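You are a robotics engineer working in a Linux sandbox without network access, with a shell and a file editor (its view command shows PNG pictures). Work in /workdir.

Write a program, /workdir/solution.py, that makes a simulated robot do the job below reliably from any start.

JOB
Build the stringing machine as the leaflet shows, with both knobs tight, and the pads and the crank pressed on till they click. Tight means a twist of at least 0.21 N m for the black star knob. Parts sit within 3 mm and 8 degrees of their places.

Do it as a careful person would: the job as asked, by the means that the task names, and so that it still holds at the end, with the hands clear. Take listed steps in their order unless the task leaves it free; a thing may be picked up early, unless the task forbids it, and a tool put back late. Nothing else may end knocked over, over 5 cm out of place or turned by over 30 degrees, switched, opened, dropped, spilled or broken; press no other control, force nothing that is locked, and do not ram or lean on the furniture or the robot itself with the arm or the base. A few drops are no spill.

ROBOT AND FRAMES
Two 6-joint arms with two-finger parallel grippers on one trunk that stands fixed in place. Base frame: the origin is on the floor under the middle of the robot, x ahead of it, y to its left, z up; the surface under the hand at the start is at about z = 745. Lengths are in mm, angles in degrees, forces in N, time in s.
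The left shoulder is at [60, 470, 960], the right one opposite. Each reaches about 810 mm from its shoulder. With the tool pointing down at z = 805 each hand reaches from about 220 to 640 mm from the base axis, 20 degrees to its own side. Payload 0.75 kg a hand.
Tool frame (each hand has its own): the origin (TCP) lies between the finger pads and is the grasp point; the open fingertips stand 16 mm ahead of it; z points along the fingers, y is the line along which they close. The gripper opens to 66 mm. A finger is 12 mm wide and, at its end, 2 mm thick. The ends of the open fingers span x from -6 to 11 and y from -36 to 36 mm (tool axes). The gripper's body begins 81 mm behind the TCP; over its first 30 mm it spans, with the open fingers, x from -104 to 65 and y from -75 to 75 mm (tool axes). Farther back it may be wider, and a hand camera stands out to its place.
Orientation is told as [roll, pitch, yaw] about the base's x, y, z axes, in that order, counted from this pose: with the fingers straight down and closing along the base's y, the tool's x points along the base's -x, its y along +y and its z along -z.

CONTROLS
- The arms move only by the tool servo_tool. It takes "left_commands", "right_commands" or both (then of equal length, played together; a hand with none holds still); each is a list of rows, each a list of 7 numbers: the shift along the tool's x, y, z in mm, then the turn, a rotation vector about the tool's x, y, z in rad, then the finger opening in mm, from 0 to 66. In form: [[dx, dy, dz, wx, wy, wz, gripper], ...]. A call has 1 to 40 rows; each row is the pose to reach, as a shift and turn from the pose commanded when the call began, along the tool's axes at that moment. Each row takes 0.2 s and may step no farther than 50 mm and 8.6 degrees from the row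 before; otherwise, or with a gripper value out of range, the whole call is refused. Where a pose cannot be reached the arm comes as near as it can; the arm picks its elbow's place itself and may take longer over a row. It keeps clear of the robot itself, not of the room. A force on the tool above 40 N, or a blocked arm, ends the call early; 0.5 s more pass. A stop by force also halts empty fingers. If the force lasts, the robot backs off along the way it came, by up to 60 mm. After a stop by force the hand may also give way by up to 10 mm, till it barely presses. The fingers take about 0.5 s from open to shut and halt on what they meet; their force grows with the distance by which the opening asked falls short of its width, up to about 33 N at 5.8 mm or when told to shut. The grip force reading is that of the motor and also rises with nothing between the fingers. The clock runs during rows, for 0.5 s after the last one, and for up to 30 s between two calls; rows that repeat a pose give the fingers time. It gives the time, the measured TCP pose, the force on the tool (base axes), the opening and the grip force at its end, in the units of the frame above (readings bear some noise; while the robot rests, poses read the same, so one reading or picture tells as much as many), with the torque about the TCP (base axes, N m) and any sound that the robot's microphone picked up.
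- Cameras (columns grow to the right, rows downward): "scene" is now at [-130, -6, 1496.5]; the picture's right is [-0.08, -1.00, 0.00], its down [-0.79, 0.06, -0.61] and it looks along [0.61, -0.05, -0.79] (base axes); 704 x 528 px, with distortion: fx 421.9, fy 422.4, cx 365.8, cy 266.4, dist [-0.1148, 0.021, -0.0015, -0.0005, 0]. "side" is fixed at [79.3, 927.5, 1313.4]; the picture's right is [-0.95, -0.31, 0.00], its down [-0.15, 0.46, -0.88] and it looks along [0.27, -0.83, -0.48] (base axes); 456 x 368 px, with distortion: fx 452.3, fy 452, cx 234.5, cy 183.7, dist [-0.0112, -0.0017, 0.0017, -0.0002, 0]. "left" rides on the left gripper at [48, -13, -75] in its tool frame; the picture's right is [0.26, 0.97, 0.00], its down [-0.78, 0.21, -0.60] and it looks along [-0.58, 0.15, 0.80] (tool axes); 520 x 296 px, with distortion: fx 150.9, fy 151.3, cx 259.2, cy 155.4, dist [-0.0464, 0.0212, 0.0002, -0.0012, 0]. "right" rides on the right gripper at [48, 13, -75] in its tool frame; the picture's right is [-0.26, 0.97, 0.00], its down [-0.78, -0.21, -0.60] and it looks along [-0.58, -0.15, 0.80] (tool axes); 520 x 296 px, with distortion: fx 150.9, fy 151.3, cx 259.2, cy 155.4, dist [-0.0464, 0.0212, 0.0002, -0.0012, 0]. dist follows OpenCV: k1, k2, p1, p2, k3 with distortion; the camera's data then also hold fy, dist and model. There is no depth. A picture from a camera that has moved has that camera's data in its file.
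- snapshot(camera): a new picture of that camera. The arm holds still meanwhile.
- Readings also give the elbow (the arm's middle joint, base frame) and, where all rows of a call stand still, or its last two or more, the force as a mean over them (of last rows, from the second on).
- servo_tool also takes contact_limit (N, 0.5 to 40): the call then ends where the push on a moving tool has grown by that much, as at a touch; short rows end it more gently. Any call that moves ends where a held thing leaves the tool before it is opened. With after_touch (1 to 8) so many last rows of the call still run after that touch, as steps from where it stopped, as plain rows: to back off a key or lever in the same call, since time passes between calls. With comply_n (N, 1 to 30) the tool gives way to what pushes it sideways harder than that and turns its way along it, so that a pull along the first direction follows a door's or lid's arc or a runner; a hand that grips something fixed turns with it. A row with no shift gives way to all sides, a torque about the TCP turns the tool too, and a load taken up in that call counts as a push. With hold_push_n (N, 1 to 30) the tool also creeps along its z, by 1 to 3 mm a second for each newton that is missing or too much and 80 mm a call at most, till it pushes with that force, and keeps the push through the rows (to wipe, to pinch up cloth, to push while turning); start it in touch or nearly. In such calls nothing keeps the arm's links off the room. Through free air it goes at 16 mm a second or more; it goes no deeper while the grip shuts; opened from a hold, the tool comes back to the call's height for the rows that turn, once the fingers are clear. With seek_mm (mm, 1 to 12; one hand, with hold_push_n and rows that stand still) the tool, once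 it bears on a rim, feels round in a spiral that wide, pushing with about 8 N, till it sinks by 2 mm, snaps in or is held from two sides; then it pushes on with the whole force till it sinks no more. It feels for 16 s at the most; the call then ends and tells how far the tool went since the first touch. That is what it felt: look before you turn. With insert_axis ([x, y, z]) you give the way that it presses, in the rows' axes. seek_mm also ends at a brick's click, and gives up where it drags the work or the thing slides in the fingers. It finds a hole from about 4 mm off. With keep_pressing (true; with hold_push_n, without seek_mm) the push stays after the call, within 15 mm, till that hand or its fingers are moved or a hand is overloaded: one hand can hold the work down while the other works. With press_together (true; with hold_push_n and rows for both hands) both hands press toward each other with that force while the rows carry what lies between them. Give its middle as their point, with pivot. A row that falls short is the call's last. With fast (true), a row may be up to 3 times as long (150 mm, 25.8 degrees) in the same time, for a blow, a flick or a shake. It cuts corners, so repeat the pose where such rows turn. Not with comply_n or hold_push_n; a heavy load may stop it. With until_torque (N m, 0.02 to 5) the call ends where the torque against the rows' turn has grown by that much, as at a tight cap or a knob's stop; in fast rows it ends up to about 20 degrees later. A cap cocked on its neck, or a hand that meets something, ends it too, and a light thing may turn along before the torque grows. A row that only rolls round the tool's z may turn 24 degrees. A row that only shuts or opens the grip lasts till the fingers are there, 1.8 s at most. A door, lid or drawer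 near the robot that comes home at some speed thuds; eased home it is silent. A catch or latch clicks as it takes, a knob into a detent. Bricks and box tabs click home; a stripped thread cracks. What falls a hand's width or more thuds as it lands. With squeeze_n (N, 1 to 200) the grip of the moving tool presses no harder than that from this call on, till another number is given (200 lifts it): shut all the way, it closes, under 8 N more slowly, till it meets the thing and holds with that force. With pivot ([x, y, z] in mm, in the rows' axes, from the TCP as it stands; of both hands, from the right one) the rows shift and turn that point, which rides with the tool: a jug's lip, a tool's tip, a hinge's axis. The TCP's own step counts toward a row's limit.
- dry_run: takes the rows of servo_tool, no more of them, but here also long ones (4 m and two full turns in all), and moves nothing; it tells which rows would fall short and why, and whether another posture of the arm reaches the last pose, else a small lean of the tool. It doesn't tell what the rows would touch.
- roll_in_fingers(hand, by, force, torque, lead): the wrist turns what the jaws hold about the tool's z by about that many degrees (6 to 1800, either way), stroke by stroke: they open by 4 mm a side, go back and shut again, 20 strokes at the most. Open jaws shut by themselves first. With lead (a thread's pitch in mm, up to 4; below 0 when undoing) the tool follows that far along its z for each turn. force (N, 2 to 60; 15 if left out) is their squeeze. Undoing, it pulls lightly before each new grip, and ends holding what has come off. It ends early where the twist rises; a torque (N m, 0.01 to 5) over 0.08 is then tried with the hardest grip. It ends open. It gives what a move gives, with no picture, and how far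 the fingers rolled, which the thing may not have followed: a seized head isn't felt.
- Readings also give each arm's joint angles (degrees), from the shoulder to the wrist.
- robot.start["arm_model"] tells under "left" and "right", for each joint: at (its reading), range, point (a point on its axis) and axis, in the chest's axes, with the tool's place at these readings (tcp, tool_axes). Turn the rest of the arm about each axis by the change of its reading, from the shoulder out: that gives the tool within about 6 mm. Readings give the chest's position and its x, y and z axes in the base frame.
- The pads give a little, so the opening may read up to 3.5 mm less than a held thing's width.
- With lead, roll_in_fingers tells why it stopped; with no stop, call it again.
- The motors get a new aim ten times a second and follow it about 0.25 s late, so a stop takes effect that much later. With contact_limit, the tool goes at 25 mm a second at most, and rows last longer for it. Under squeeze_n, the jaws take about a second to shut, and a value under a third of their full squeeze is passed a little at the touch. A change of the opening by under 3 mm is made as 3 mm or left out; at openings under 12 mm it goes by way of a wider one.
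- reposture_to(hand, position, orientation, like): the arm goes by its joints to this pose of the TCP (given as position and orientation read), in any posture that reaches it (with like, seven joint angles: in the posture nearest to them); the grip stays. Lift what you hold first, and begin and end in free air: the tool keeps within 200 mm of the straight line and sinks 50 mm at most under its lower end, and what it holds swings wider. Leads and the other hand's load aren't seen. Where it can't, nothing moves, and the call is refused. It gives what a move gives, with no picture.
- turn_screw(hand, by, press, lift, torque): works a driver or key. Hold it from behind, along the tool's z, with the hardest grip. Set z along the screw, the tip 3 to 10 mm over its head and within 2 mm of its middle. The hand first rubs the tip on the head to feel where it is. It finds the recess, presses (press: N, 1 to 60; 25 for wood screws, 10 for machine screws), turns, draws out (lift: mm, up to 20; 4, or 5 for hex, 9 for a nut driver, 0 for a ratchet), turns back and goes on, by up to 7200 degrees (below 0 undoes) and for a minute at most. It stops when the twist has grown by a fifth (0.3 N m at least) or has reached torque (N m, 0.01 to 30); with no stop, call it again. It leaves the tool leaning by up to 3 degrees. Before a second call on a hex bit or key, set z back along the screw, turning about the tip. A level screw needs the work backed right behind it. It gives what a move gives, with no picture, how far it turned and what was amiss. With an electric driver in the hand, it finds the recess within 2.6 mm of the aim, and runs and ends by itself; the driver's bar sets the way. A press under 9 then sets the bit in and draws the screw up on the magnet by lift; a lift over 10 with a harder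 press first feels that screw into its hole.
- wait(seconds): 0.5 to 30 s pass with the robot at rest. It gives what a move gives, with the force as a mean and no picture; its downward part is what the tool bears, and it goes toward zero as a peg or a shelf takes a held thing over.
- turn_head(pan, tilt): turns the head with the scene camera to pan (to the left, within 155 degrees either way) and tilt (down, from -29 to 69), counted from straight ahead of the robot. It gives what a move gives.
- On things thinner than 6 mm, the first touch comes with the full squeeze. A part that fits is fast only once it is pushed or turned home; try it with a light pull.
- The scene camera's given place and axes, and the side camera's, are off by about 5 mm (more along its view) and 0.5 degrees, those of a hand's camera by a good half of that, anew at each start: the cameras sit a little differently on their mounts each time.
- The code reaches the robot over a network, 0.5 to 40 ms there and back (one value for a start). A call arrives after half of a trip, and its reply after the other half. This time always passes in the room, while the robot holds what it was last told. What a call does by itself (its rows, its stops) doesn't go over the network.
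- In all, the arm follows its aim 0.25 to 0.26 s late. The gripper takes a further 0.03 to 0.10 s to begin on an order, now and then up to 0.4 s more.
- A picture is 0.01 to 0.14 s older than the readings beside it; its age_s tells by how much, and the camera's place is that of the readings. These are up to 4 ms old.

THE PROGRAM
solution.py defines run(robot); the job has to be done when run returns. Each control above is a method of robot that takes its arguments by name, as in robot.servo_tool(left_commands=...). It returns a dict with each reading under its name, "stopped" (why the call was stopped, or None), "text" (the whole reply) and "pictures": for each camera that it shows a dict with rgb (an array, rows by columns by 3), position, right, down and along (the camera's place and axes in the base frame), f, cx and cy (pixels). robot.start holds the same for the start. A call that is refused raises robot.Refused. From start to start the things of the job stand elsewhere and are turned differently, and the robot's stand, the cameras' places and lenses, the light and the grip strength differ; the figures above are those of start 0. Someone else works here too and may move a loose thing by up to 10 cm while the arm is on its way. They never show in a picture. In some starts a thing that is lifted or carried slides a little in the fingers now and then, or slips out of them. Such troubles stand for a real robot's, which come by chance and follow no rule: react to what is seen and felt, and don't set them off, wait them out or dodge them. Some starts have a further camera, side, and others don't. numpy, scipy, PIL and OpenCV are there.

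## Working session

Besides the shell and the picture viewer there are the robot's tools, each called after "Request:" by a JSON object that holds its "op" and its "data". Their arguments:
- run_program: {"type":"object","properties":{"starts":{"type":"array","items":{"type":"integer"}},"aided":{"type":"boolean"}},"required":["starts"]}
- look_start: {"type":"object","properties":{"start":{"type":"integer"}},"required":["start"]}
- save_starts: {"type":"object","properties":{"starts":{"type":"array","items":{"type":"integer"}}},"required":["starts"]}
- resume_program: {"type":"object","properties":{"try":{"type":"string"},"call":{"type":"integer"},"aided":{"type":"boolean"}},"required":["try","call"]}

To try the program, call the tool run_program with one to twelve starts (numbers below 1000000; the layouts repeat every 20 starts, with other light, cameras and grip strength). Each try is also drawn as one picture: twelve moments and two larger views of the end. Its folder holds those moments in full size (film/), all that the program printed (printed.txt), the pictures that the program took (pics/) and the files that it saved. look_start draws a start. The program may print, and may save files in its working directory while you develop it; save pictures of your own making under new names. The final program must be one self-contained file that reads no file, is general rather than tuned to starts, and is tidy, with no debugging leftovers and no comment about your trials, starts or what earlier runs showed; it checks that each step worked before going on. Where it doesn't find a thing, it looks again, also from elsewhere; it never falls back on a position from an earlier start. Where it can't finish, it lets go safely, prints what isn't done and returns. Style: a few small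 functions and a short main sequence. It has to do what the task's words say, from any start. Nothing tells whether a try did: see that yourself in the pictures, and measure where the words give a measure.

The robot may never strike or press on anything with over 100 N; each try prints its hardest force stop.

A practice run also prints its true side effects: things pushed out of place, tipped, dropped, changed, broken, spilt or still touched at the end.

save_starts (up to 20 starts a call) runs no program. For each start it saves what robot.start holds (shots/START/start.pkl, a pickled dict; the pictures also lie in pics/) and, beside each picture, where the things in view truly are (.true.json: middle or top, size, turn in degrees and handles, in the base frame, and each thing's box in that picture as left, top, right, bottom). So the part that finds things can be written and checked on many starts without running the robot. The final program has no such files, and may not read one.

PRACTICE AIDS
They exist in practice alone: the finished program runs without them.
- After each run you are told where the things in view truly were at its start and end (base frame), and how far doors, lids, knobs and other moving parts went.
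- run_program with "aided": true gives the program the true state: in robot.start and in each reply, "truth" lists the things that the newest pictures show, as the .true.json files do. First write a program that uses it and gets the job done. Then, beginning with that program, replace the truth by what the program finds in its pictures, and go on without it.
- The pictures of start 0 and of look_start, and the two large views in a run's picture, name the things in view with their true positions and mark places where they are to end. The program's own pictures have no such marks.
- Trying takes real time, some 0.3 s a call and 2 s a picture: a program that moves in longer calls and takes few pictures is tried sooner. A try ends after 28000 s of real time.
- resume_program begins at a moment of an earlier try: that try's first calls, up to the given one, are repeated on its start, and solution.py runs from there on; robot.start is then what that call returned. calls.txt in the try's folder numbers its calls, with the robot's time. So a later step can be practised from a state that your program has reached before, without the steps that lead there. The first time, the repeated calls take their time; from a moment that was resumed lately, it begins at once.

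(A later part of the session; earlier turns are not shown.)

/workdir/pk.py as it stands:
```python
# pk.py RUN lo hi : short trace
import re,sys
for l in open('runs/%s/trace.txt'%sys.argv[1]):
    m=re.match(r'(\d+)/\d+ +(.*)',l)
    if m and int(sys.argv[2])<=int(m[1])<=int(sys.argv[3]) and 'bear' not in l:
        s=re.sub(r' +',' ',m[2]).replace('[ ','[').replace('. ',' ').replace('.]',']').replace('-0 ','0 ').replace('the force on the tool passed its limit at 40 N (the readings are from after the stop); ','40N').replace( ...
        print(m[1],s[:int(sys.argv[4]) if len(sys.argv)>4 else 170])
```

Request:
{"op": "run_program", "data": {"starts": [44,56,57,58,47,48,43,49,50,51], "aided": true}}

```text
start 44: the program ran to its end; ended at 2457 s after 899 calls; force stops 0; side effects: none; picture: runs/039_start44/film.png
truly, at the start (base frame, mm): white bearing ring middle [370.0, 141.0, 757.0], turned -6.0 degrees; turntable bar middle [442.0, -166.0, 786.0], turned 75.0 degrees; yellow lock pin middle [500.0, 289.0, 775.0], turned 88.0 degrees; black tower middle [569.0, 318.0, 776.0], turned 107.0 degrees; support fork middle [656.0, 195.0, 765.0], turned 178.0 degrees; black tower middle [523.0, -568.0, 776.0], turned 86.0 degrees; support fork middle [683.0, -527.0, 765.0], turned -120.0 degrees; toothed wheel middle [427.0, -423.0, 759.0], turned 86.0 degrees; green string drum middle [522.0, -428.0, 771.0], turned 86.0 degrees; black star knob middle [458.0, 220.0, 765.0], turned 0.0 degrees; red side pad middle [383.0, 302.0, 764.0], turned 16.0 degrees; red side pad middle [415.0, 220.0, 764.0], turned 57.0 degrees; black star knob middle [484.0, -507.0, 765.0], turned 27.0 degrees; red side pad middle [387.0, -513.0, 764.0],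 turned -89.0 degrees; red side pad middle [391.0, -473.0, 764.0], turned -14.0 degrees; winding crank middle [440.0, -590.0, 762.0], turned 101.0 degrees
truly, at the end (base frame, mm): white bearing ring middle [586.0, -75.0, 785.0], turned -64.0 degrees; turntable bar middle [587.0, -74.0, 832.0], turned 88.0 degrees; yellow lock pin middle [584.0, -135.0, 804.0], turned 150.0 degrees; black tower middle [704.0, 60.0, 765.0], turned -165.0 degrees; support fork middle [656.0, 195.0, 765.0], turned 178.0 degrees; black tower middle [656.0, 49.0, 805.0], turned -132.0 degrees; support fork middle [683.0, -527.0, 765.0], turned -120.0 degrees; toothed wheel middle [427.0, -422.0, 759.0], turned 86.0 degrees; green string drum middle [522.0, -428.0, 771.0], turned 86.0 degrees; black star knob middle [458.0, 220.0, 765.0], turned 0.0 degrees; red side pad middle [383.0, 302.0, 764.0], turned 16.0 degrees; red side pad middle [415.0, 220.0, 764.0], turned 57.0 degrees; black star knob middle [484.0, -507.0, 765.0], turned 27.0 degrees; red side pad middle [387.0, -513.0, 764.0], turned -89.0 degrees; red side pad middle [391.0, -473.0, 764.0], turned -14.0 degrees; winding crank middle [440.0, -590.0, 762.0], turned 101.0 degrees
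167 trying again: the bar isn't seen in its place
171 trying again: the bar isn't seen in its place
175 trying again: the bar isn't seen in its place
292 trying again: the tower isn't seen in its place
368 trying again: the tower isn't seen in its place
457 trying again: the tower is no longer where it was
496 trying again: the tower is no longer where it was
562 trying again: the tower is no longer where it was
658 trying again: no tower could be taken
745 trying again: no tower could be taken
764 trying again: the tower is no longer where it was
840 trying again: the tower is no longer where it was
898 trying again: the tower is no longer where it was
899 not done: tower, tower, fork, fork, knob, knob, pad, pad, pad, pad, wheel, drum, crank
calls 899 robot 2457 s real 1156 s MB 454

start 56: the program ran to its end; ended at 2602 s after 1057 calls; force stops 2, the hardest at 40 N; side effects: none; picture: runs/039_start56/film.png
truly, at the start (base frame, mm): white bearing ring middle [358.0, 191.0, 760.0], turned 46.0 degrees; turntable bar middle [246.0, -67.0, 786.0], turned -94.0 degrees; yellow lock pin middle [238.0, 234.0, 775.0], turned -86.0 degrees; black tower middle [247.0, 289.0, 776.0], turned 20.0 degrees; support fork middle [524.0, 262.0, 765.0], turned 118.0 degrees; black tower middle [417.0, -509.0, 776.0], turned 88.0 degrees; support fork middle [557.0, -522.0, 765.0], turned -50.0 degrees; toothed wheel middle [316.0, -367.0, 759.0], turned 88.0 degrees; green string drum middle [411.0, -370.0, 771.0], turned 88.0 degrees; black star knob middle [367.0, 265.0, 765.0], turned -112.0 degrees; red side pad middle [472.0, 404.0, 755.0], turned -111.0 degrees; red side pad middle [335.0, 334.0, 764.0], turned -75.0 degrees; black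 star knob middle [414.0, -441.0, 765.0], turned 88.0 degrees; red side pad middle [353.0, -311.0, 754.0], turned 178.0 degrees; red side pad middle [261.0, -564.0, 754.0], turned -7.0 degrees; winding crank middle [330.0, -485.0, 764.0], turned 84.0 degrees
truly, at the end (base frame, mm): white bearing ring middle [435.0, -25.0, 785.0], turned -114.0 degrees; turntable bar middle [435.0, -24.0, 832.0], turned 90.0 degrees; yellow lock pin middle [436.0, -84.0, 804.0], turned 121.0 degrees; black tower middle [435.0, 125.0, 827.0], turned -180.0 degrees; support fork middle [435.0, 117.0, 861.0], turned -90.0 degrees; black tower middle [436.0, -174.0, 827.0], turned 91.0 degrees; support fork middle [436.0, -166.0, 861.0], turned 90.0 degrees; toothed wheel middle [436.0, -262.0, 829.0], turned 97.0 degrees; green string drum middle [436.0, -262.0, 851.0], turned 104.0 degrees; black star knob middle [435.0, 126.0, 871.0], turned -177.0 degrees; red side pad middle [505.0, 84.0, 870.0], turned -156.0 degrees; red side pad middle [365.0, 83.0, 870.0], turned -13.0 degrees; black star knob middle [436.0, -174.0, 871.0], turned 60.0 degrees; red side pad middle [506.0, -132.0, 870.0], turned 147.0 degrees; red side pad middle [366.0, -133.0, 870.0], turned 73.0 degrees; winding crank middle [436.0, -286.0, 889.0], turned -90.0 degrees
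1057 the stringing machine is built
calls 1057 robot 2602 s real 1700 s MB 438

start 57: the program ran to its end; ended at 3246 s after 1217 calls; force stops 0; side effects: none; picture: runs/039_start57/film.png
truly, at the start (base frame, mm): white bearing ring middle [474.0, 244.0, 760.0], turned 74.0 degrees; turntable bar middle [327.0, -81.0, 786.0], turned -83.0 degrees; yellow lock pin middle [403.0, 275.0, 775.0], turned 178.0 degrees; black tower middle [418.0, 447.0, 772.0], turned 73.0 degrees; support fork middle [646.0, 380.0, 761.0], turned -119.0 degrees; black tower middle [453.0, -487.0, 776.0], turned 87.0 degrees; support fork middle [611.0, -453.0, 765.0], turned 65.0 degrees; toothed wheel middle [341.0, -347.0, 759.0], turned 12.0 degrees; green string drum middle [445.0, -342.0, 771.0], turned 83.0 degrees; black star knob middle [299.0, 284.0, 765.0], turned -173.0 degrees; red side pad middle [324.0, 434.0, 755.0], turned 23.0 degrees; red side pad middle [272.0, 434.0, 754.0], turned -139.0 degrees; black star knob middle [470.0, -415.0, 765.0], turned 14.0 degrees; red side pad middle [353.0, -525.0, 754.0], turned -175.0 degrees; red side pad middle [261.0, -340.0, 754.0], turned 89.0 degrees; winding crank middle [371.0, -439.0, 774.0], turned -97.0 degrees
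truly, at the end (base frame, mm): white bearing ring middle [487.0, 26.0, 785.0], turned 24.0 degrees; turntable bar middle [487.0, 26.0, 832.0], turned -90.0 degrees; yellow lock pin middle [487.0, -35.0, 804.0], turned -15.0 degrees; black tower middle [487.0, 176.0, 827.0], turned 90.0 degrees; support fork middle [487.0, 167.0, 861.0], turned -90.0 degrees; black tower middle [486.0, -124.0, 827.0], turned 0.0 degrees; support fork middle [486.0, -115.0, 861.0], turned 90.0 degrees; toothed wheel middle [486.0, -212.0, 829.0], turned 18.0 degrees; green string drum middle [486.0, -211.0, 851.0], turned 84.0 degrees; black star knob middle [487.0, 176.0, 871.0], turned -175.0 degrees; red side pad middle [557.0, 134.0, 870.0], turned 47.0 degrees; red side pad middle [417.0, 133.0, 870.0], turned 0.0 degrees; black star knob middle [486.0, -124.0, 871.0], turned 64.0 degrees; red side pad middle [417.0, -82.0, 870.0], turned -31.0 degrees; red side pad middle [557.0, -82.0, 870.0], turned 41.0 degrees; winding crank middle [486.0, -236.0, 889.0], turned -90.0 degrees
105 trying again: the bar slipped out of the left hand
1217 the stringing machine is built
calls 1217 robot 3246 s real 2192 s MB 460

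start 58: the program ran to its end; ended at 2594 s after 1030 calls; force stops 0; side effects: none; picture: runs/039_start58/film.png
truly, at the start (base frame, mm): white bearing ring middle [463.0, 257.0, 760.0], turned 92.0 degrees; turntable bar middle [347.0, -5.0, 786.0], turned 78.0 degrees; yellow lock pin middle [487.0, 315.0, 775.0], turned -158.0 degrees; black tower middle [290.0, 237.0, 773.0], turned -43.0 degrees; support fork middle [661.0, 390.0, 761.0], turned -137.0 degrees; black tower middle [440.0, -474.0, 776.0], turned 169.0 degrees; support fork middle [541.0, -445.0, 765.0], turned -9.0 degrees; toothed wheel middle [338.0, -365.0, 759.0], turned 174.0 degrees; green string drum middle [414.0, -348.0, 771.0], turned 96.0 degrees; black star knob middle [475.0, 376.0, 765.0], turned -21.0 degrees; red side pad middle [402.0, 369.0, 764.0], turned -73.0 degrees; red side pad middle [365.0, 297.0, 764.0], turned 160.0 degrees; black star knob middle [430.0, -398.0, 765.0], turned 177.0 degrees; red side pad middle [305.0, -502.0, 764.0], turned 96.0 degrees; red side pad middle [273.0, -295.0, 755.0], turned -26.0 degrees; winding crank middle [364.0, -459.0, 774.0], turned -84.0 degrees
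truly, at the end (base frame, mm): white bearing ring middle [486.0, 25.0, 785.0], turned 24.0 degrees; turntable bar middle [487.0, 26.0, 832.0], turned 91.0 degrees; yellow lock pin middle [487.0, -35.0, 804.0], turned 127.0 degrees; black tower middle [341.0, 149.0, 765.0], turned -162.0 degrees; support fork middle [661.0, 390.0, 761.0], turned -137.0 degrees; black tower middle [390.0, 147.0, 765.0], turned -83.0 degrees; support fork middle [541.0, -445.0, 765.0], turned -9.0 degrees; toothed wheel middle [338.0, -365.0, 759.0], turned 174.0 degrees; green string drum middle [414.0, -348.0, 771.0], turned 96.0 degrees; black star knob middle [475.0, 376.0, 765.0], turned -21.0 degrees; red side pad middle [402.0, 369.0, 764.0], turned -73.0 degrees; red side pad middle [365.0, 297.0, 764.0], turned 160.0 degrees; black star knob middle [430.0, -398.0, 765.0], turned 177.0 degrees; red side pad middle [305.0, -502.0, 764.0], turned 96.0 degrees; red side pad middle [273.0, -295.0, 755.0], turned -26.0 degrees; winding crank middle [364.0, -459.0, 774.0], turned -84.0 degrees
147 trying again: the bar isn't seen in its place
151 trying again: the bar isn't seen in its place
155 trying again: the bar isn't seen in its place
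223 trying again: the tower isn't seen in its place
318 trying again: the tower isn't seen in its place
393 trying again: the tower isn't seen in its place
490 trying again: no tower could be taken
586 trying again: no tower could be taken
669 trying again: no tower could be taken
763 trying again: no tower could be taken
846 trying again: no tower could be taken
941 trying again: no tower could be taken
1028 trying again: no tower could be taken
1030 not done: tower, tower, fork, fork, knob, knob, pad, pad, pad, pad, wheel, drum, crank
calls 1030 robot 2594 s real 1228 s MB 459

start 47: the program ran to its end; ended at 2943 s after 1437 calls; force stops 0; side effects: none; picture: runs/039_start47/film.png
truly, at the start (base frame, mm): white bearing ring middle [439.0, 310.0, 760.0], turned 90.0 degrees; turntable bar middle [330.0, -8.0, 786.0], turned 95.0 degrees; yellow lock pin middle [410.0, 391.0, 775.0], turned -59.0 degrees; black tower middle [404.0, 490.0, 773.0], turned -44.0 degrees; support fork middle [565.0, 354.0, 765.0], turned -87.0 degrees; black tower middle [325.0, -393.0, 776.0], turned 176.0 degrees; support fork middle [588.0, -346.0, 765.0], turned 105.0 degrees; toothed wheel middle [337.0, -264.0, 759.0], turned 91.0 degrees; green string drum middle [432.0, -263.0, 771.0], turned 91.0 degrees; black star knob middle [286.0, 388.0, 765.0], turned 131.0 degrees; red side pad middle [377.0, 351.0, 764.0], turned 18.0 degrees; red side pad middle [346.0, 421.0, 764.0], turned 87.0 degrees; black star knob middle [458.0, -426.0, 765.0], turned -153.0 degrees; red side pad middle [253.0, -330.0, 754.0], turned -98.0 degrees; red side pad middle [249.0, -307.0, 754.0], turned 94.0 degrees; winding crank middle [392.0, -342.0, 764.0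], turned -162.0 degrees
truly, at the end (base frame, mm): white bearing ring middle [486.0, 75.0, 785.0], turned -90.0 degrees; turntable bar middle [486.0, 75.0, 832.0], turned 90.0 degrees; yellow lock pin middle [487.0, 15.0, 804.0], turned 61.0 degrees; black tower middle [485.0, 226.0, 827.0], turned -89.0 degrees; support fork middle [485.0, 216.0, 861.0], turned -90.0 degrees; black tower middle [487.0, -75.0, 827.0], turned 90.0 degrees; support fork middle [486.0, -66.0, 861.0], turned 90.0 degrees; toothed wheel middle [486.0, -162.0, 829.0], turned 77.0 degrees; green string drum middle [486.0, -161.0, 851.0], turned 95.0 degrees; black star knob middle [486.0, 225.0, 871.0], turned 122.0 degrees; red side pad middle [416.0, 183.0, 870.0], turned -77.0 degrees; red side pad middle [556.0, 183.0, 870.0], turned 162.0 degrees; black star knob middle [486.0, -75.0, 871.0], turned -175.0 degrees; red side pad middle [416.0, -32.0, 870.0], turned 102.0 degrees; red side pad middle [556.0, -33.0, 870.0], turned -62.0 degrees; winding crank middle [486.0, -186.0, 889.0], turned -91.0 degrees
1341 trying again: the crank slipped out of the right hand
1437 the stringing machine is built
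calls 1437 robot 2943 s real 2033 s MB 456

start 48: the program ran to its end; ended at 4834 s after 2095 calls; force stops 7, the hardest at 40 N; side effects: sm pad3 on the floor; picture: runs/039_start48/film.png
truly, at the start (base frame, mm): white bearing ring middle [240.0, 342.0, 760.0], turned 173.0 degrees; turntable bar middle [268.0, -10.0, 786.0], turned -89.0 degrees; yellow lock pin middle [355.0, 286.0, 766.0], turned -125.0 degrees; black tower middle [389.0, 466.0, 776.0], turned 3.0 degrees; support fork middle [609.0, 403.0, 760.0], turned 149.0 degrees; black tower middle [390.0, -398.0, 776.0], turned 89.0 degrees; support fork middle [521.0, -298.0, 765.0], turned 94.0 degrees; toothed wheel middle [287.0, -257.0, 759.0], turned 89.0 degrees; green string drum middle [382.0, -259.0, 771.0], turned 89.0 degrees; black star knob middle [224.0, 427.0, 756.0], turned -140.0 degrees; red side pad middle [371.0, 382.0, 764.0], turned -158.0 degrees; red side pad middle [338.0, 382.0, 764.0], turned -97.0 degrees; black star knob middle [386.0, -330.0, 765.0], turned 89.0 degrees; red side pad middle [229.0, -280.0, 764.0], turned -165.0 degrees; red side pad middle [206.0, -429.0, 754.0], turned 114.0 degrees; winding crank middle [324.0, -326.0, 764.0], turned 9.0 degrees
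truly, at the end (base frame, mm): white bearing ring middle [436.0, 75.0, 785.0], turned -72.0 degrees; turntable bar middle [436.0, 75.0, 832.0], turned -97.0 degrees; yellow lock pin middle [428.0, 17.0, 811.0], turned 159.0 degrees; black tower middle [454.0, 224.0, 827.0], turned -3.0 degrees; support fork middle [452.0, 215.0, 861.0], turned -99.0 degrees; black tower middle [419.0, -74.0, 827.0], turned -7.0 degrees; support fork middle [419.0, -65.0, 861.0], turned 83.0 degrees; toothed wheel middle [287.0, -257.0, 759.0], turned 89.0 degrees; green string drum middle [382.0, -259.0, 771.0], turned 89.0 degrees; black star knob middle [454.0, 224.0, 871.0], turned -129.0 degrees; red side pad middle [517.0, 172.0, 870.0], turned -115.0 degrees; red side pad middle [493.0, -41.0, 870.0], turned 177.0 degrees; black star knob middle [419.0, -74.0, 871.0], turned -2.0 degrees; red side pad middle [354.0, -24.0, 870.0], turned 129.0 degrees; red side pad middle [174.0, -507.0, 9.0], turned -147.0 degrees; winding crank middle [324.0, -326.0, 764.0], turned 9.0 degrees
106 trying again: the bar slipped out of the left hand
159 trying again: the right arm was stopped on its way
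161 trying again: the right arm was stopped on its way
163 trying again: the right arm was stopped on its way
165 trying again: the right arm was stopped on its way
167 trying again: the right arm was stopped on its way
169 trying again: the right arm was stopped on its way
171 trying again: the right arm was stopped on its way
707 trying again: the pad is no longer where it was
907 trying again: the pad is no longer where it was
1224 trying again: no pad could be taken
1316 trying again: no pad could be taken
1415 trying again: no pad could be taken
1510 trying again: no pad could be taken
1605 trying again: no pad could be taken
1698 trying again: no pad could be taken
1798 trying again: no pad could be taken
1898 trying again: no pad could be taken
1992 trying again: no pad could be taken
2094 trying again: no pad could be taken
2095 not done: pad, wheel, drum, crank
calls 2095 robot 4834 s real 2544 s MB 427

start 43: the program ran to its end; ended at 2860 s after 1132 calls; force stops 0; side effects: none; picture: runs/039_start43/film.png
truly, at the start (base frame, mm): white bearing ring middle [425.0, 370.0, 760.0], turned 93.0 degrees; turntable bar middle [320.0, 58.0, 786.0], turned -111.0 degrees; yellow lock pin middle [340.0, 396.0, 775.0], turned 66.0 degrees; black tower middle [391.0, 434.0, 776.0], turned 115.0 degrees; support fork middle [570.0, 453.0, 765.0], turned 15.0 degrees; black tower middle [446.0, -363.0, 776.0], turned 90.0 degrees; support fork middle [610.0, -361.0, 765.0], turned -131.0 degrees; toothed wheel middle [340.0, -252.0, 759.0], turned 41.0 degrees; green string drum middle [436.0, -224.0, 771.0], turned 90.0 degrees; black star knob middle [280.0, 476.0, 765.0], turned 12.0 degrees; red side pad middle [281.0, 354.0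, 764.0], turned -11.0 degrees; red side pad middle [324.0, 467.0, 764.0], turned -7.0 degrees; black star knob middle [441.0, -295.0, 765.0], turned 90.0 degrees; red side pad middle [313.0, -335.0, 764.0], turned -158.0 degrees; red side pad middle [397.0, -413.0, 755.0], turned 85.0 degrees; winding crank middle [526.0, -230.0, 764.0], turned 25.0 degrees
truly, at the end (base frame, mm): white bearing ring middle [487.0, 126.0, 785.0], turned 80.0 degrees; turntable bar middle [486.0, 126.0, 832.0], turned -90.0 degrees; yellow lock pin middle [486.0, 65.0, 804.0], turned 118.0 degrees; black tower middle [486.0, 276.0, 827.0], turned 90.0 degrees; support fork middle [486.0, 267.0, 861.0], turned -90.0 degrees; black tower middle [486.0, -24.0, 827.0], turned 0.0 degrees; support fork middle [486.0, -16.0, 861.0], turned 90.0 degrees; toothed wheel middle [486.0, -112.0, 829.0], turned 179.0 degrees; green string drum middle [487.0, -112.0, 851.0], turned -125.0 degrees; black star knob middle [486.0, 276.0, 871.0], turned -55.0 degrees; red side pad middle [416.0, 233.0, 870.0], turned 45.0 degrees; red side pad middle [556.0, 234.0, 870.0], turned 79.0 degrees; black star knob middle [486.0, -24.0, 871.0], turned -1.0 degrees; red side pad middle [556.0, 17.0, 870.0], turned -37.0 degrees; red side pad middle [416.0, 18.0, 870.0], turned -88.0 degrees; winding crank middle [486.0, -136.0, 889.0], turned -90.0 degrees
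1060 trying again: the crank is no longer where it was
1132 the stringing machine is built
calls 1132 robot 2860 s real 2017 s MB 462

start 49: the program ran to its end; ended at 2489 s after 941 calls; force stops 0; side effects: none; picture: runs/039_start49/film.png
truly, at the start (base frame, mm): white bearing ring middle [460.0, 416.0, 760.0], turned 72.0 degrees; turntable bar middle [345.0, 8.0, 786.0], turned -96.0 degrees; yellow lock pin middle [414.0, 268.0, 755.0], turned 7.0 degrees; black tower middle [297.0, 464.0, 776.0], turned 99.0 degrees; support fork middle [613.0, 380.0, 765.0], turned 51.0 degrees; black tower middle [461.0, -403.0, 776.0], turned 15.0 degrees; support fork middle [569.0, -302.0, 765.0], turned -178.0 degrees; toothed wheel middle [369.0, -296.0, 759.0], turned -176.0 degrees; green string drum middle [436.0, -274.0, 771.0], turned 90.0 degrees; black star knob middle [295.0, 403.0, 765.0], turned 168.0 degrees; red side pad middle [380.0, 362.0, 764.0], turned -152.0 degrees; red side pad middle [457.0, 344.0, 764.0], turned 139.0 degrees; black star knob middle [441.0, -345.0, 765.0], turned 90.0 degrees; red side pad middle [287.0, -315.0, 764.0], turned -37.0 degrees; red side pad middle [347.0, -466.0, 755.0], turned 92.0 degrees; winding crank middle [374.0, -379.0, 774.0], turned -90.0 degrees
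truly, at the end (base frame, mm): white bearing ring middle [487.0, 75.0, 785.0], turned 37.0 degrees; turntable bar middle [487.0, 74.0, 832.0], turned -90.0 degrees; yellow lock pin middle [487.0, 15.0, 804.0], turned -105.0 degrees; black tower middle [487.0, 224.0, 827.0], turned 90.0 degrees; support fork middle [486.0, 216.0, 861.0], turned -90.0 degrees; black tower middle [487.0, -75.0, 827.0], turned -90.0 degrees; support fork middle [487.0, -66.0, 861.0], turned 90.0 degrees; toothed wheel middle [486.0, -162.0, 829.0], turned -169.0 degrees; green string drum middle [486.0, -162.0, 851.0], turned 100.0 degrees; black star knob middle [487.0, 224.0, 871.0], turned 124.0 degrees; red side pad middle [557.0, 182.0, 870.0], turned -50.0 degrees; red side pad middle [417.0, 182.0, 870.0], turned 108.0 degrees; black star knob middle [486.0, -76.0, 871.0], turned 61.0 degrees; red side pad middle [557.0, -34.0, 870.0], turned -89.0 degrees; red side pad middle [417.0, -32.0, 870.0], turned 75.0 degrees; winding crank middle [486.0, -187.0, 889.0], turned -90.0 degrees
941 the stringing machine is built
calls 941 robot 2489 s real 1733 s MB 459

start 50: the program ran to its end; ended at 2790 s after 1202 calls; force stops 0; side effects: none; picture: runs/039_start50/film.png
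truly, at the start (base frame, mm): white bearing ring middle [349.0, 379.0, 759.0], turned 9.0 degrees; turntable bar middle [256.0, -141.0, 786.0], turned -83.0 degrees; yellow lock pin middle [241.0, 287.0, 775.0], turned 155.0 degrees; black tower middle [417.0, 366.0, 776.0], turned -172.0 degrees; support fork middle [574.0, 233.0, 764.0], turned 95.0 degrees; black tower middle [400.0, -518.0, 776.0], turned 92.0 degrees; support fork middle [558.0, -487.0, 765.0], turned -100.0 degrees; toothed wheel middle [290.0, -384.0, 759.0], turned 92.0 degrees; green string drum middle [385.0, -380.0, 771.0], turned 92.0 degrees; black star knob middle [257.0, 340.0, 765.0], turned 179.0 degrees; red side pad middle [301.0, 152.0, 754.0], turned 2.0 degrees; red side pad middle [313.0, 293.0, 764.0], turned 111.0 degrees; black star knob middle [393.0, -451.0, 765.0], turned 92.0 degrees; red side pad middle [236.0, -385.0, 764.0], turned 34.0 degrees; red side pad middle [257.0, -544.0, 764.0], turned -135.0 degrees; winding crank middle [336.0, -495.0, 764.0], turned 84.0 degrees
truly, at the end (base frame, mm): white bearing ring middle [436.0, -24.0, 785.0], turned 156.0 degrees; turntable bar middle [437.0, -24.0, 832.0], turned -90.0 degrees; yellow lock pin middle [437.0, -84.0, 804.0], turned -58.0 degrees; black tower middle [438.0, 125.0, 827.0], turned 180.0 degrees; support fork middle [438.0, 117.0, 861.0], turned -90.0 degrees; black tower middle [437.0, -173.0, 827.0], turned 0.0 degrees; support fork middle [437.0, -165.0, 861.0], turned 90.0 degrees; toothed wheel middle [437.0, -262.0, 829.0], turned 82.0 degrees; green string drum middle [436.0, -261.0, 851.0], turned 89.0 degrees; black star knob middle [437.0, 126.0, 871.0], turned -115.0 degrees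; red side pad middle [367.0, 84.0, 870.0], turned 116.0 degrees; red side pad middle [507.0, 83.0, 870.0], turned -132.0 degrees; black star knob middle [436.0, -174.0, 871.0], turned 6.0 degrees; red side pad middle [507.0, -131.0, 870.0], turned -86.0 degrees; red side pad middle [367.0, -132.0, 870.0], turned 142.0 degrees; winding crank middle [436.0, -286.0, 889.0], turned -90.0 degrees
1202 the stringing machine is built
calls 1202 robot 2790 s real 2023 s MB 428

start 51: the program ran to its end; ended at 1451 s after 689 calls; force stops 0; side effects: none; picture: runs/039_start51/film.png
truly, at the start (base frame, mm): white bearing ring middle [485.0, 331.0, 760.0], turned 151.0 degrees; turntable bar middle [381.0, 66.0, 786.0], turned -105.0 degrees; yellow lock pin middle [375.0, 353.0, 775.0], turned 135.0 degrees; black tower middle [448.0, 415.0, 776.0], turned -3.0 degrees; support fork middle [673.0, 414.0, 765.0], turned 120.0 degrees; black tower middle [491.0, -428.0, 776.0], turned 86.0 degrees; support fork middle [653.0, -374.0, 765.0], turned 64.0 degrees; toothed wheel middle [407.0, -308.0, 759.0], turned 84.0 degrees; green string drum middle [490.0, -289.0, 771.0], turned 86.0 degrees; black star knob middle [391.0, 274.0, 757.0], turned -92.0 degrees; red side pad middle [516.0, 426.0, 764.0], turned -162.0 degrees; red side pad middle [334.0, 443.0, 764.0], turned -30.0 degrees; black star knob middle [490.0, -360.0, 765.0], turned 86.0 degrees; red side pad middle [356.0, -421.0, 764.0], turned 86.0 degrees; red side pad middle [310.0, -279.0, 754.0], turned 83.0 degrees; winding crank middle [421.0, -390.0, 774.0], turned -94.0 degrees
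truly, at the end (base frame, mm): white bearing ring middle [537.0, 75.0, 785.0], turned -18.0 degrees; turntable bar middle [381.0, 66.0, 786.0], turned -105.0 degrees; yellow lock pin middle [375.0, 353.0, 775.0], turned 135.0 degrees; black tower middle [448.0, 415.0, 776.0], turned -3.0 degrees; support fork middle [673.0, 414.0, 765.0], turned 120.0 degrees; black tower middle [491.0, -428.0, 776.0], turned 86.0 degrees; support fork middle [653.0, -374.0, 765.0], turned 64.0 degrees; toothed wheel middle [407.0, -308.0, 759.0], turned 84.0 degrees; green string drum middle [490.0, -289.0, 771.0], turned 86.0 degrees; black star knob middle [391.0, 274.0, 757.0], turned -93.0 degrees; red side pad middle [516.0, 426.0, 764.0], turned -162.0 degrees; red side pad middle [334.0, 443.0, 764.0], turned -30.0 degrees; black star knob middle [490.0, -360.0, 765.0], turned 86.0 degrees; red side pad middle [356.0, -421.0, 764.0], turned 86.0 degrees; red side pad middle [310.0, -279.0, 754.0], turned 83.0 degrees; winding crank middle [421.0, -390.0, 774.0], turned -94.0 degrees
178 trying again: the fingers closed to 15 mm on the ring
249 trying again: the ring is no longer where it was
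477 trying again: the ring doesn't go on
600 trying again: the ring is no longer where it was
687 trying again: the ring isn't seen in its place
689 not done: ring, bar, pin, tower, tower, fork, fork, knob, knob, pad, pad, pad, pad, wheel, drum, crank
calls 689 robot 1451 s real 750 s MB 461
```

```bash
cd /workdir && python pk.py 039_start58 88 226 190; python pk.py 039_start44 100 215 190
```

```text
93 gauge ring 2.0 [1 -0.1 0 0 0 0.3] m 0.74 T[-3.7 -5.4 0.3] y30 t0
93 ===== bar
102 take bar left True merit 0.66 lean 29 open 66 gap 47.9 [335.5 -7.9 786 ]
108 peck [0.7 -0.1 -1.4]/0 T[-3.8 -6.2 0.5] y120 t1 bar 0.0 lean 29 set [0.1 0.4] end [1 -0.5] lv 23 0.7
114 peck [0.1 1 -1.4]/2 T[-3.4 -6.8 0.2] y120 t2 bar 0.0 lean 31 set [0.4 -0.4] end [-0.4 0.3] lv 24 -8.3
115 lower True [0.6 -0.2 0.7 0 -0.3 0.2] F[0.8 -1.1 -0.8]
121 gauge bar 1.6 [0.3 -0.2 0 0 0 29.9] m 0.76 T[-3.7 -6.1 0.3] y120 t0
121 ===== pin
125 gauge bar 1.7 [0.2 -0.1 0 0 0 30 ] m 0.68 T[-3.7 -6.2 0.3] y120 t0
143 straightened
147 PRINT trying again: the bar isn't seen in its place
151 PRINT trying again: the bar isn't seen in its place
155 PRINT trying again: the bar isn't seen in its place
162 take pin left True merit 0.61 lean 29 open 38 gap 18.1 [471.2 314.1 775 ]
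170 peck [0.3 0.3 0.4]/0 T[-4.9 -5.2 0.5] y126 t0 bar 29.4 lean 30 set [-0.2 0.1] end [0.4 -0.2] lv 22 -7.1
172 lower True [0.3 -0.4 0.1 0.1 -0.1 0 ] F[1 0.4 5.5]
180 gauge pin 1.5 [-0.4 0.2 0 0 0 0 ] m 0.71 T[-4.8 -6.8 0.6] y126 t0
180 ===== tower
187 > every row is in reach
189 inspect tower 0.74 False [275.4 232.7 772.7] [-0.2 0 1 ] T[-1.7 -2.5 0.3] y-43 t13
190 > every row is in reach
191 > every row is in reach
206 take tower left True merit 0.90 lean 8 open 58 gap 39.4 [275.6 232.7 772.5]
212 peck [-0.5 0.3 -1 ]/0 T[-0.7 -4.5 0.5] y29 t1 bar 29.0 lean 9 set [-0.2 -0.3] end [0 -0] lv 67 -7.8
214 lower True [0.4 0 -0.8 0.4 -0.2 0 ] F[1.4 -0.7 2.5]
223 PRINT trying again: the tower isn't seen in its place
111 peck [-0.5 -0.1 0.2]/0 T[1.5 -3.2 -0.2] y-71 t12 bar 0.0 lean 30 set [-0.5 0.2] end [0.6 0.8] lv 33 -4.4
112 lower True [1.3 0.7 5.4 -0.1 -0.3 0.3] F[-2.7 -2.7 8.3]
118 gauge ring 0.2 [-0.5 -0.2 0 0 0 0.1] m 0.81 T[1.7 -2.7 0.3] y-69 t0
118 ===== bar
127 take bar right True merit 0.64 lean 29 open 66 gap 47.9 [449.5 -168.5 785.9]
134 peck [-0.3 0 -6.3]/1 T[1.4 -2.2 -1.1] y60 t1 bar 0.0 lean 30 set [-0.2 0.3] end [-0.1 1.4] lv 18 -7.5
135 lower True [0.2 1.4 1.1 -0.2 0.2 0 ] F[3.5 1.2 1.5]
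142 gauge bar 0.9 [-1.1 -0.3 0 0 0 -29.8] m 0.71 T[1.8 -2.3 0.3] y60 t0
142 ===== pin
146 gauge bar 2.0 [-0.8 -0.2 0 0 0 -29.9] m 0.67 T[1.6 -1.9 0.3] y60 t0
163 straightened
167 PRINT trying again: the bar isn't seen in its place
171 PRINT trying again: the bar isn't seen in its place
175 PRINT trying again: the bar isn't seen in its place
176 > every row is in reach
177 > every row is in reach
178 > every row is in reach
179 > every row is in reach
180 > every row is in reach
181 > every row is in reach
182 > every row is in reach
192 take pin left True merit 0.52 lean 49 open 38 gap 18.1 [502.9 287.9 775 ]
201 put [0 0.1 0.7]/0 T[3.2 -1.6 -0.9] y-60 t90 bar -29.8 [415.2 72.8 755 ] [-0.9 -0.5 0 ]
207 inspect pin 0.63 True [395.8 60.1 755 ] [-0.9 -0.5 0 ] T[3 -1.1 0 ] y-63 t92
213 > every row is in reach
```

```bash
cd /workdir && python pk.py 039_start51 60 689 170 | cut -c1-170 | awk 'NR<32 || /PRINT|gauge|take|lower/'
```

```text
66 found 29 views [('bar', 385, 61, 786, 0.62), ('fork', 664, -367, 767, 0.58), ('fork', 673, 413, 765, 0.56), ('wheel', 417, -304, 759, 0.64), ('ring', 486, 328, 760, 0.
82 found 5 views [] missing ['crank']
109 found 11 views [] missing ['crank']
145 found 16 views [('crank', 432, -387, 774, 0.63)] missing []
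145 ===== ring
153 take ring left True merit 0.92 lean 20 open 66 gap 51.4 [485.2 328.2 760 ]
166 peck [-0.3 1 -0.2]/0 T[0.2 -4.4 -0.6] y-107 t1 bar 0.0 lean 19 set [-1 -0.3] end [-0.8 -6.3] lv 36 -4.8
167 lower True [-0.5 -6.2 3.6 -0.6 -0.8 -0.3] F[-1.1 -2.1 4 ]
173 gauge ring 8.2 [0.7 -0.4 8.2 0 0 0.1] m 0.28 T[-0.4 -10.1 -7.9] y-107 t0
178 PRINT trying again: the fingers closed to 15 mm on the ring
193 found 5 views [('ring', 539, 72, 785, 0.58)] missing []
202 take ring left True merit 0.83 lean 20 open 66 gap 51.2 [539.2 72.9 784.7]
209 peck [0.1 0.4 -0.7]/0 T[-0.7 -3.9 -0.6] y-105 t0 bar 0.0 lean 19 set [0.3 0.6] end [1.8 -1.8] lv 35 3.1
221 peck [0.1 0.4 -0.6]/0 T[-0.7 -4 -1.1] y-105 t1 bar 0.0 lean 19 set [-0.5 0.8] end [0.9 -1.6] lv 39 0.0
234 peck [0.1 0.4 -0.7]/0 T[-0.4 -4 0 ] y-106 t0 bar 0.0 lean 19 set [0.2 0.9] end [-0.1 -5 ] lv 38 -3.9
235 lower True [0.1 -5.2 3.1 -0.7 -0.7 -0.4] F[-8.7 4.4 3.4]
241 gauge ring 8.3 [0.5 -0.1 8.3 0 0 0.1] m 0.30 T[-0.7 -11.3 -8 ] y-106 t0
243 take ring left False merit 0.10 lean 19 open 66 gap 65.9 [539.5 80 793 ]
249 PRINT trying again: the ring is no longer where it was
262 found 5 views [('ring', 540, 72, 785, 0.83)] missing []
271 take ring left True merit 0.84 lean 19 open 66 gap 51.2 [540.1 72.6 784.7]
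279 peck [-0.1 0.8 -0.6]/0 T[-0.7 -4.1 -0.8] y-106 t0 bar 0.0 lean 19 set [-0.3 0.5] end [1.8 -1.5] lv 35 3.5
288 peck [-0.1 0.8 -0.7]/0 T[-0.9 -4.8 -0.3] y-106 t1 bar 0.0 lean 19 set [0.2 0.7] end [2.5 -2.4] lv 39 -0.2
301 peck [-0.1 0.8 -0.7]/0 T[0 -4.2 -0.1] y-106 t0 bar 0.0 lean 19 set [1.1 -0.4] end [3 -2.4] lv 39 -0.4
308 peck [-0.1 0.7 -0.7]/0 T[-0.7 -4.1 -0.4] y-106 t1 bar 0.0 lean 20 set [-0.3 0.2] end [1.1 -2.8] lv 39 -0.2
314 peck [-0.1 0.8 -0.7]/0 T[0.2 -4.7 -0.6] y-106 t0 bar 0.0 lean 20 set [0.2 -0.5] end [-0.8 -6.1] lv 39 -6.1
315 lower True [-0.8 -6.2 3.4 -0.6 -0.6 -0.7] F[0.2 -1.9 4 ]
321 gauge ring 8.2 [0.7 -0.4 8.2 0 0 0.1] m 0.30 T[-0.4 -11.2 -7.9] y-106 t0
323 take ring left False merit 0.11 lean 19 open 66 gap 65.9 [539.3 79.8 792.9]
330 inspect ring 0.68 True [539.1 73.1 784.7] [0 0 1] T[-0.3 -4.5 0.3] y-106 t0
337 take ring left True merit 0.75 lean 19 open 66 gap 52.6 [539 72.9 784.7]
477 PRINT trying again: the ring doesn't go on
498 take ring left True merit 0.91 lean 20 open 66 gap 52.8 [561.8 470.6 760 ]
541 lower True [-0.7 -6.7 3.4 -0.7 -0.4 -0.3] F[2.9 -3.2 4.1]
547 gauge ring 7.8 [1.3 -0.5 7.8 0 0 0.1] m 0.33 T[-0.4 -9.6 -7.5] y-28 t0
549 take ring left False merit 0.11 lean 19 open 66 gap 65.8 [539.2 79.2 792.5]
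561 take ring left True merit 0.82 lean 19 open 66 gap 52.4 [539.4 73.2 785.7]
586 lower True [-0.2 -5.8 3.9 -0.8 -0.5 -0.5] F[-7.9 3.8 3.4]
592 gauge ring 7.9 [1 -0.4 7.9 0 0 0.1] m 0.30 T[-0.4 -10.9 -7.6] y-22 t0
594 take ring left False merit 0.12 lean 19 open 66 gap 65.9 [539.2 79.5 792.6]
600 PRINT trying again: the ring is no longer where it was
622 take ring left True merit 0.84 lean 19 open 66 gap 52.1 [539.3 73.1 784.7]
681 lower True [-1 -5.2 3.4 -0.5 -0.3 -0.7] F[2.9 -4.4 4.2]
687 PRINT trying again: the ring isn't seen in its place
689 PRINT not done: ring, bar, pin, tower, tower, fork, fork, knob, knob, pad, pad, pad, pad, wheel, drum, crank
```

```bash
cd /workdir && cat src/f_base.py | sed -n 1,127p; python rv.py 039_start51 5 26 1
```

```text
# ---------------------------------------------------------------- the machine's base as a landmark


def blue_of(view):
    red, green, blue = np.moveaxis(view.smooth, 2, 0)
    return (blue > 1.12 * red + 2) & (blue > 1.04 * green)


def largest(mask):
    count, labels, stats, _ = cv2.connectedComponentsWithStats(mask.astype(np.uint8))
    return labels == 1 + stats[1:, cv2.CC_STAT_AREA].argmax() if count > 1 else mask


def find_base(view):
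    """The base as a scene picture shows it, or None."""
    mask = largest(cv2.morphologyEx(blue_of(view).astype(np.uint8), cv2.MORPH_OPEN, np.ones((5, 5))))
    if mask.sum() < 500:
        return None
    spots = view.on_level(np.argwhere(mask)[::3, ::-1], TABLE + 25)[:, :2]
    middle = spots.mean(0)
    way = np.linalg.eigh(np.cov(spots.T))[1][:, 1]
    tries = []
    for along in (way, -way):
        base = Body(BASE, flat(*(middle - 57 * along), TABLE, np.arctan2(along[1], along[0])),
                    sureness([20, 20, 0.01], [0.001, 0.001, 5]))
        fit([view], [base], reaches=(9, 6, 4, 2.5, 1.5))
        tries.append((np.divide(*agreement([view], [base])), base.pose))
    share, place = max(tries, key=lambda t: t[0])
    return Body(BASE, place) if share > 0.3 else None


def table_grey(view, base):
    """The table's colour in a picture, taken beside the base and beyond the boards."""
    spots = carry(base.pose, [(x, y, 0) for x in range(-150, 280, 15) for y in (-150, -120, -90, 90, 120, 150)]
                  + [(x, y, 0) for x in (-470, -440, 560, 590) for y in range(-160, 180, 15)])
    pixels = view.pixels(spots)
    seen = view.inside(pixels) & view.unhidden(spots, [base, *view.blockers])
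    colours = view.colours(pixels[seen]) if seen.sum() > 5 else view.smooth.reshape(-1, 3)[::50]
    plain = colours[(colours[:, 0] < 1.45 * colours[:, 2]) & (colours[:, 2] < 1.1 * colours[:, 0]) & (colours[:, 1] > 60)]
    return np.median(plain if len(plain) else colours, axis=0)


def wood_of(view, base):
    red, green, blue = np.moveaxis(view.smooth / table_grey(view, base), 2, 0)
    return (red > 1.45 * blue) & (red < 1.5 * green) & (red > 0.4)


def find_boards(view, base):
    """The two boards at the ends of the base, each anchored at its far inner corner."""
    wood = wood_of(view, base)
    pixels = np.argwhere(cv2.morphologyEx(wood.astype(np.uint8), cv2.MORPH_OPEN, np.ones((3, 3))))[:, ::-1]
    spots = view.on_level(pixels, TABLE + BOARD)[:, :2] - base.pose[:2, 3]
    boards = []
    for side, shape in BOARDS.items():
        near = (abs(spots[:, 0]) < 260) & (abs(spots[:, 1] - (300 if side > 0 else -410)) < 170)
        mask = np.zeros_like(wood)
        mask[pixels[near, 1], pixels[near, 0]] = True
        top = view.on_level(np.argwhere(largest(mask))[:, ::-1], TABLE + BOARD)
        if len(top) > 1000:
            yaw = wrapped(cv2.minAreaRect(top[:, :2].astype(np.float32))[2] * DEG, 90 * DEG)
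            corner = np.percentile(top @ spin(Z * yaw) * [1, -side, 1], 99.5, axis=0)
            middle = spin(Z * yaw) @ ((corner - shape.corners.max(0)) * [1, -side, 0])
            boards.append(Body(shape, flat(*middle[:2], TABLE, yaw), sureness([10, 10, 0.01], [0.001, 0.001, 3])))
    if boards:
        fit([view], boards, [base], (6, 4, 2.5, 1.5))
    return boards


def hand_axes(arm, spot, out=0.0, aside=0.0, roll=0.0):
    """Tool axes over a spot, the fingers leaning out from the shoulder and aside, rolled about them (degrees)."""
    away = spot - shoulder(arm.side)
    return (spin(Z * np.arctan2(away[1], away[0])) @ spin(np.array([aside, -out, 0]) * DEG)
            @ spin(Z * roll * DEG) @ POINTING_DOWN)


def looking(arm, spot, axes, distance):
    """The tool pose with these axes from which the hand camera sees the spot clear of the fingers."""
    sight = unit(np.array([-0.22, 0.06 * arm.side, 1]))
    return pose(spot - axes @ (sight * distance + camera_mount(arm.side)[:3, 3]), axes)


def leeway(joints):
    """How many degrees the joints have left before the ends of their useful ranges."""
    return np.minimum(joints / DEG - [-75, -85, 26, -125, 12, -168], [105, 66, 168, 125, 121, 168] - joints / DEG).min(-1)


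def in_reach(arm, tool):
    joints = arm.joints_to(tool)
    return joints if leeway(joints) > 2 else None


def parked(side):
    axes = spin(Z * side * 40 * DEG) @ POINTING_DOWN
    return joints_for(side, pose((275, 650 * side, 1010), axes))


def calibration_views(arm, base, turn):
    """Hand pictures of the base and the nearer board from many sides."""
    near = np.array([-100, 0, DECK]) if arm.side > 0 else np.array([190, 0, DECK])
    views = []
    for along, across, out, aside, roll, distance in (
            (-190, 70, 15, 10, 90, 270), (-190, -60, -10, -15, 0, 260), (-170, -120, -5, 10, -110, 260),
            (-150, 60, 25, 15, -60, 270), (0, 0, 20, 20, -130, 260), (100, 0, 35, -15, -60, 250),
            (100, 0, 35, 10, 30, 240), (0, 0, 15, -20, 130, 250), (0, 0, 15, 0, 60, 290), (-60, -130, 5, 0, 0, 260)):
        spot = carry(base.pose, near + [arm.side * along, across, 0])
        tools = [looking(arm, spot, hand_axes(arm, spot, lean, aside, roll + turn), distance) for lean in range(out, 60, 5)]
        for joints in [j for j in (in_reach(arm, tool) for tool in tools) if j is not None][:1]:
            arm.follow([joints])
            views.append(arm.look())
    return views


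def calibrate(arm, views, base, boards):
    """Fits the arm's errors, first to the blue and wooden patches and then to all edges. Tells if that worked."""
    arm.errors, pictures = np.zeros(18), [view.smooth for view in views]
    for view in views:
        arm.place_view(view)
        patches = np.dstack([wood_of(view, base), np.zeros(view.rgb.shape[:2]), blue_of(view)])
        view.smooth = cv2.GaussianBlur(patches.astype(np.float32) * 120, (0, 0), 1.0)
    outlines = [Body(Shape([SLAB], spacing=8), base.pose)] + [Body(board.shape, board.pose) for board in boards]
    fit(views, outlines, (), (28, 20, 14, 9, 6), True, arm)
    for view, picture in zip(views, pictures):
        view.smooth = picture
    fit(views, [base, *boards], (), (5, 3.5, 2.5, 2, 1.5), arm=arm)
    return np.median([np.divide(*agreement([view], [base, *boards])) for view in views]) > 0.48
```

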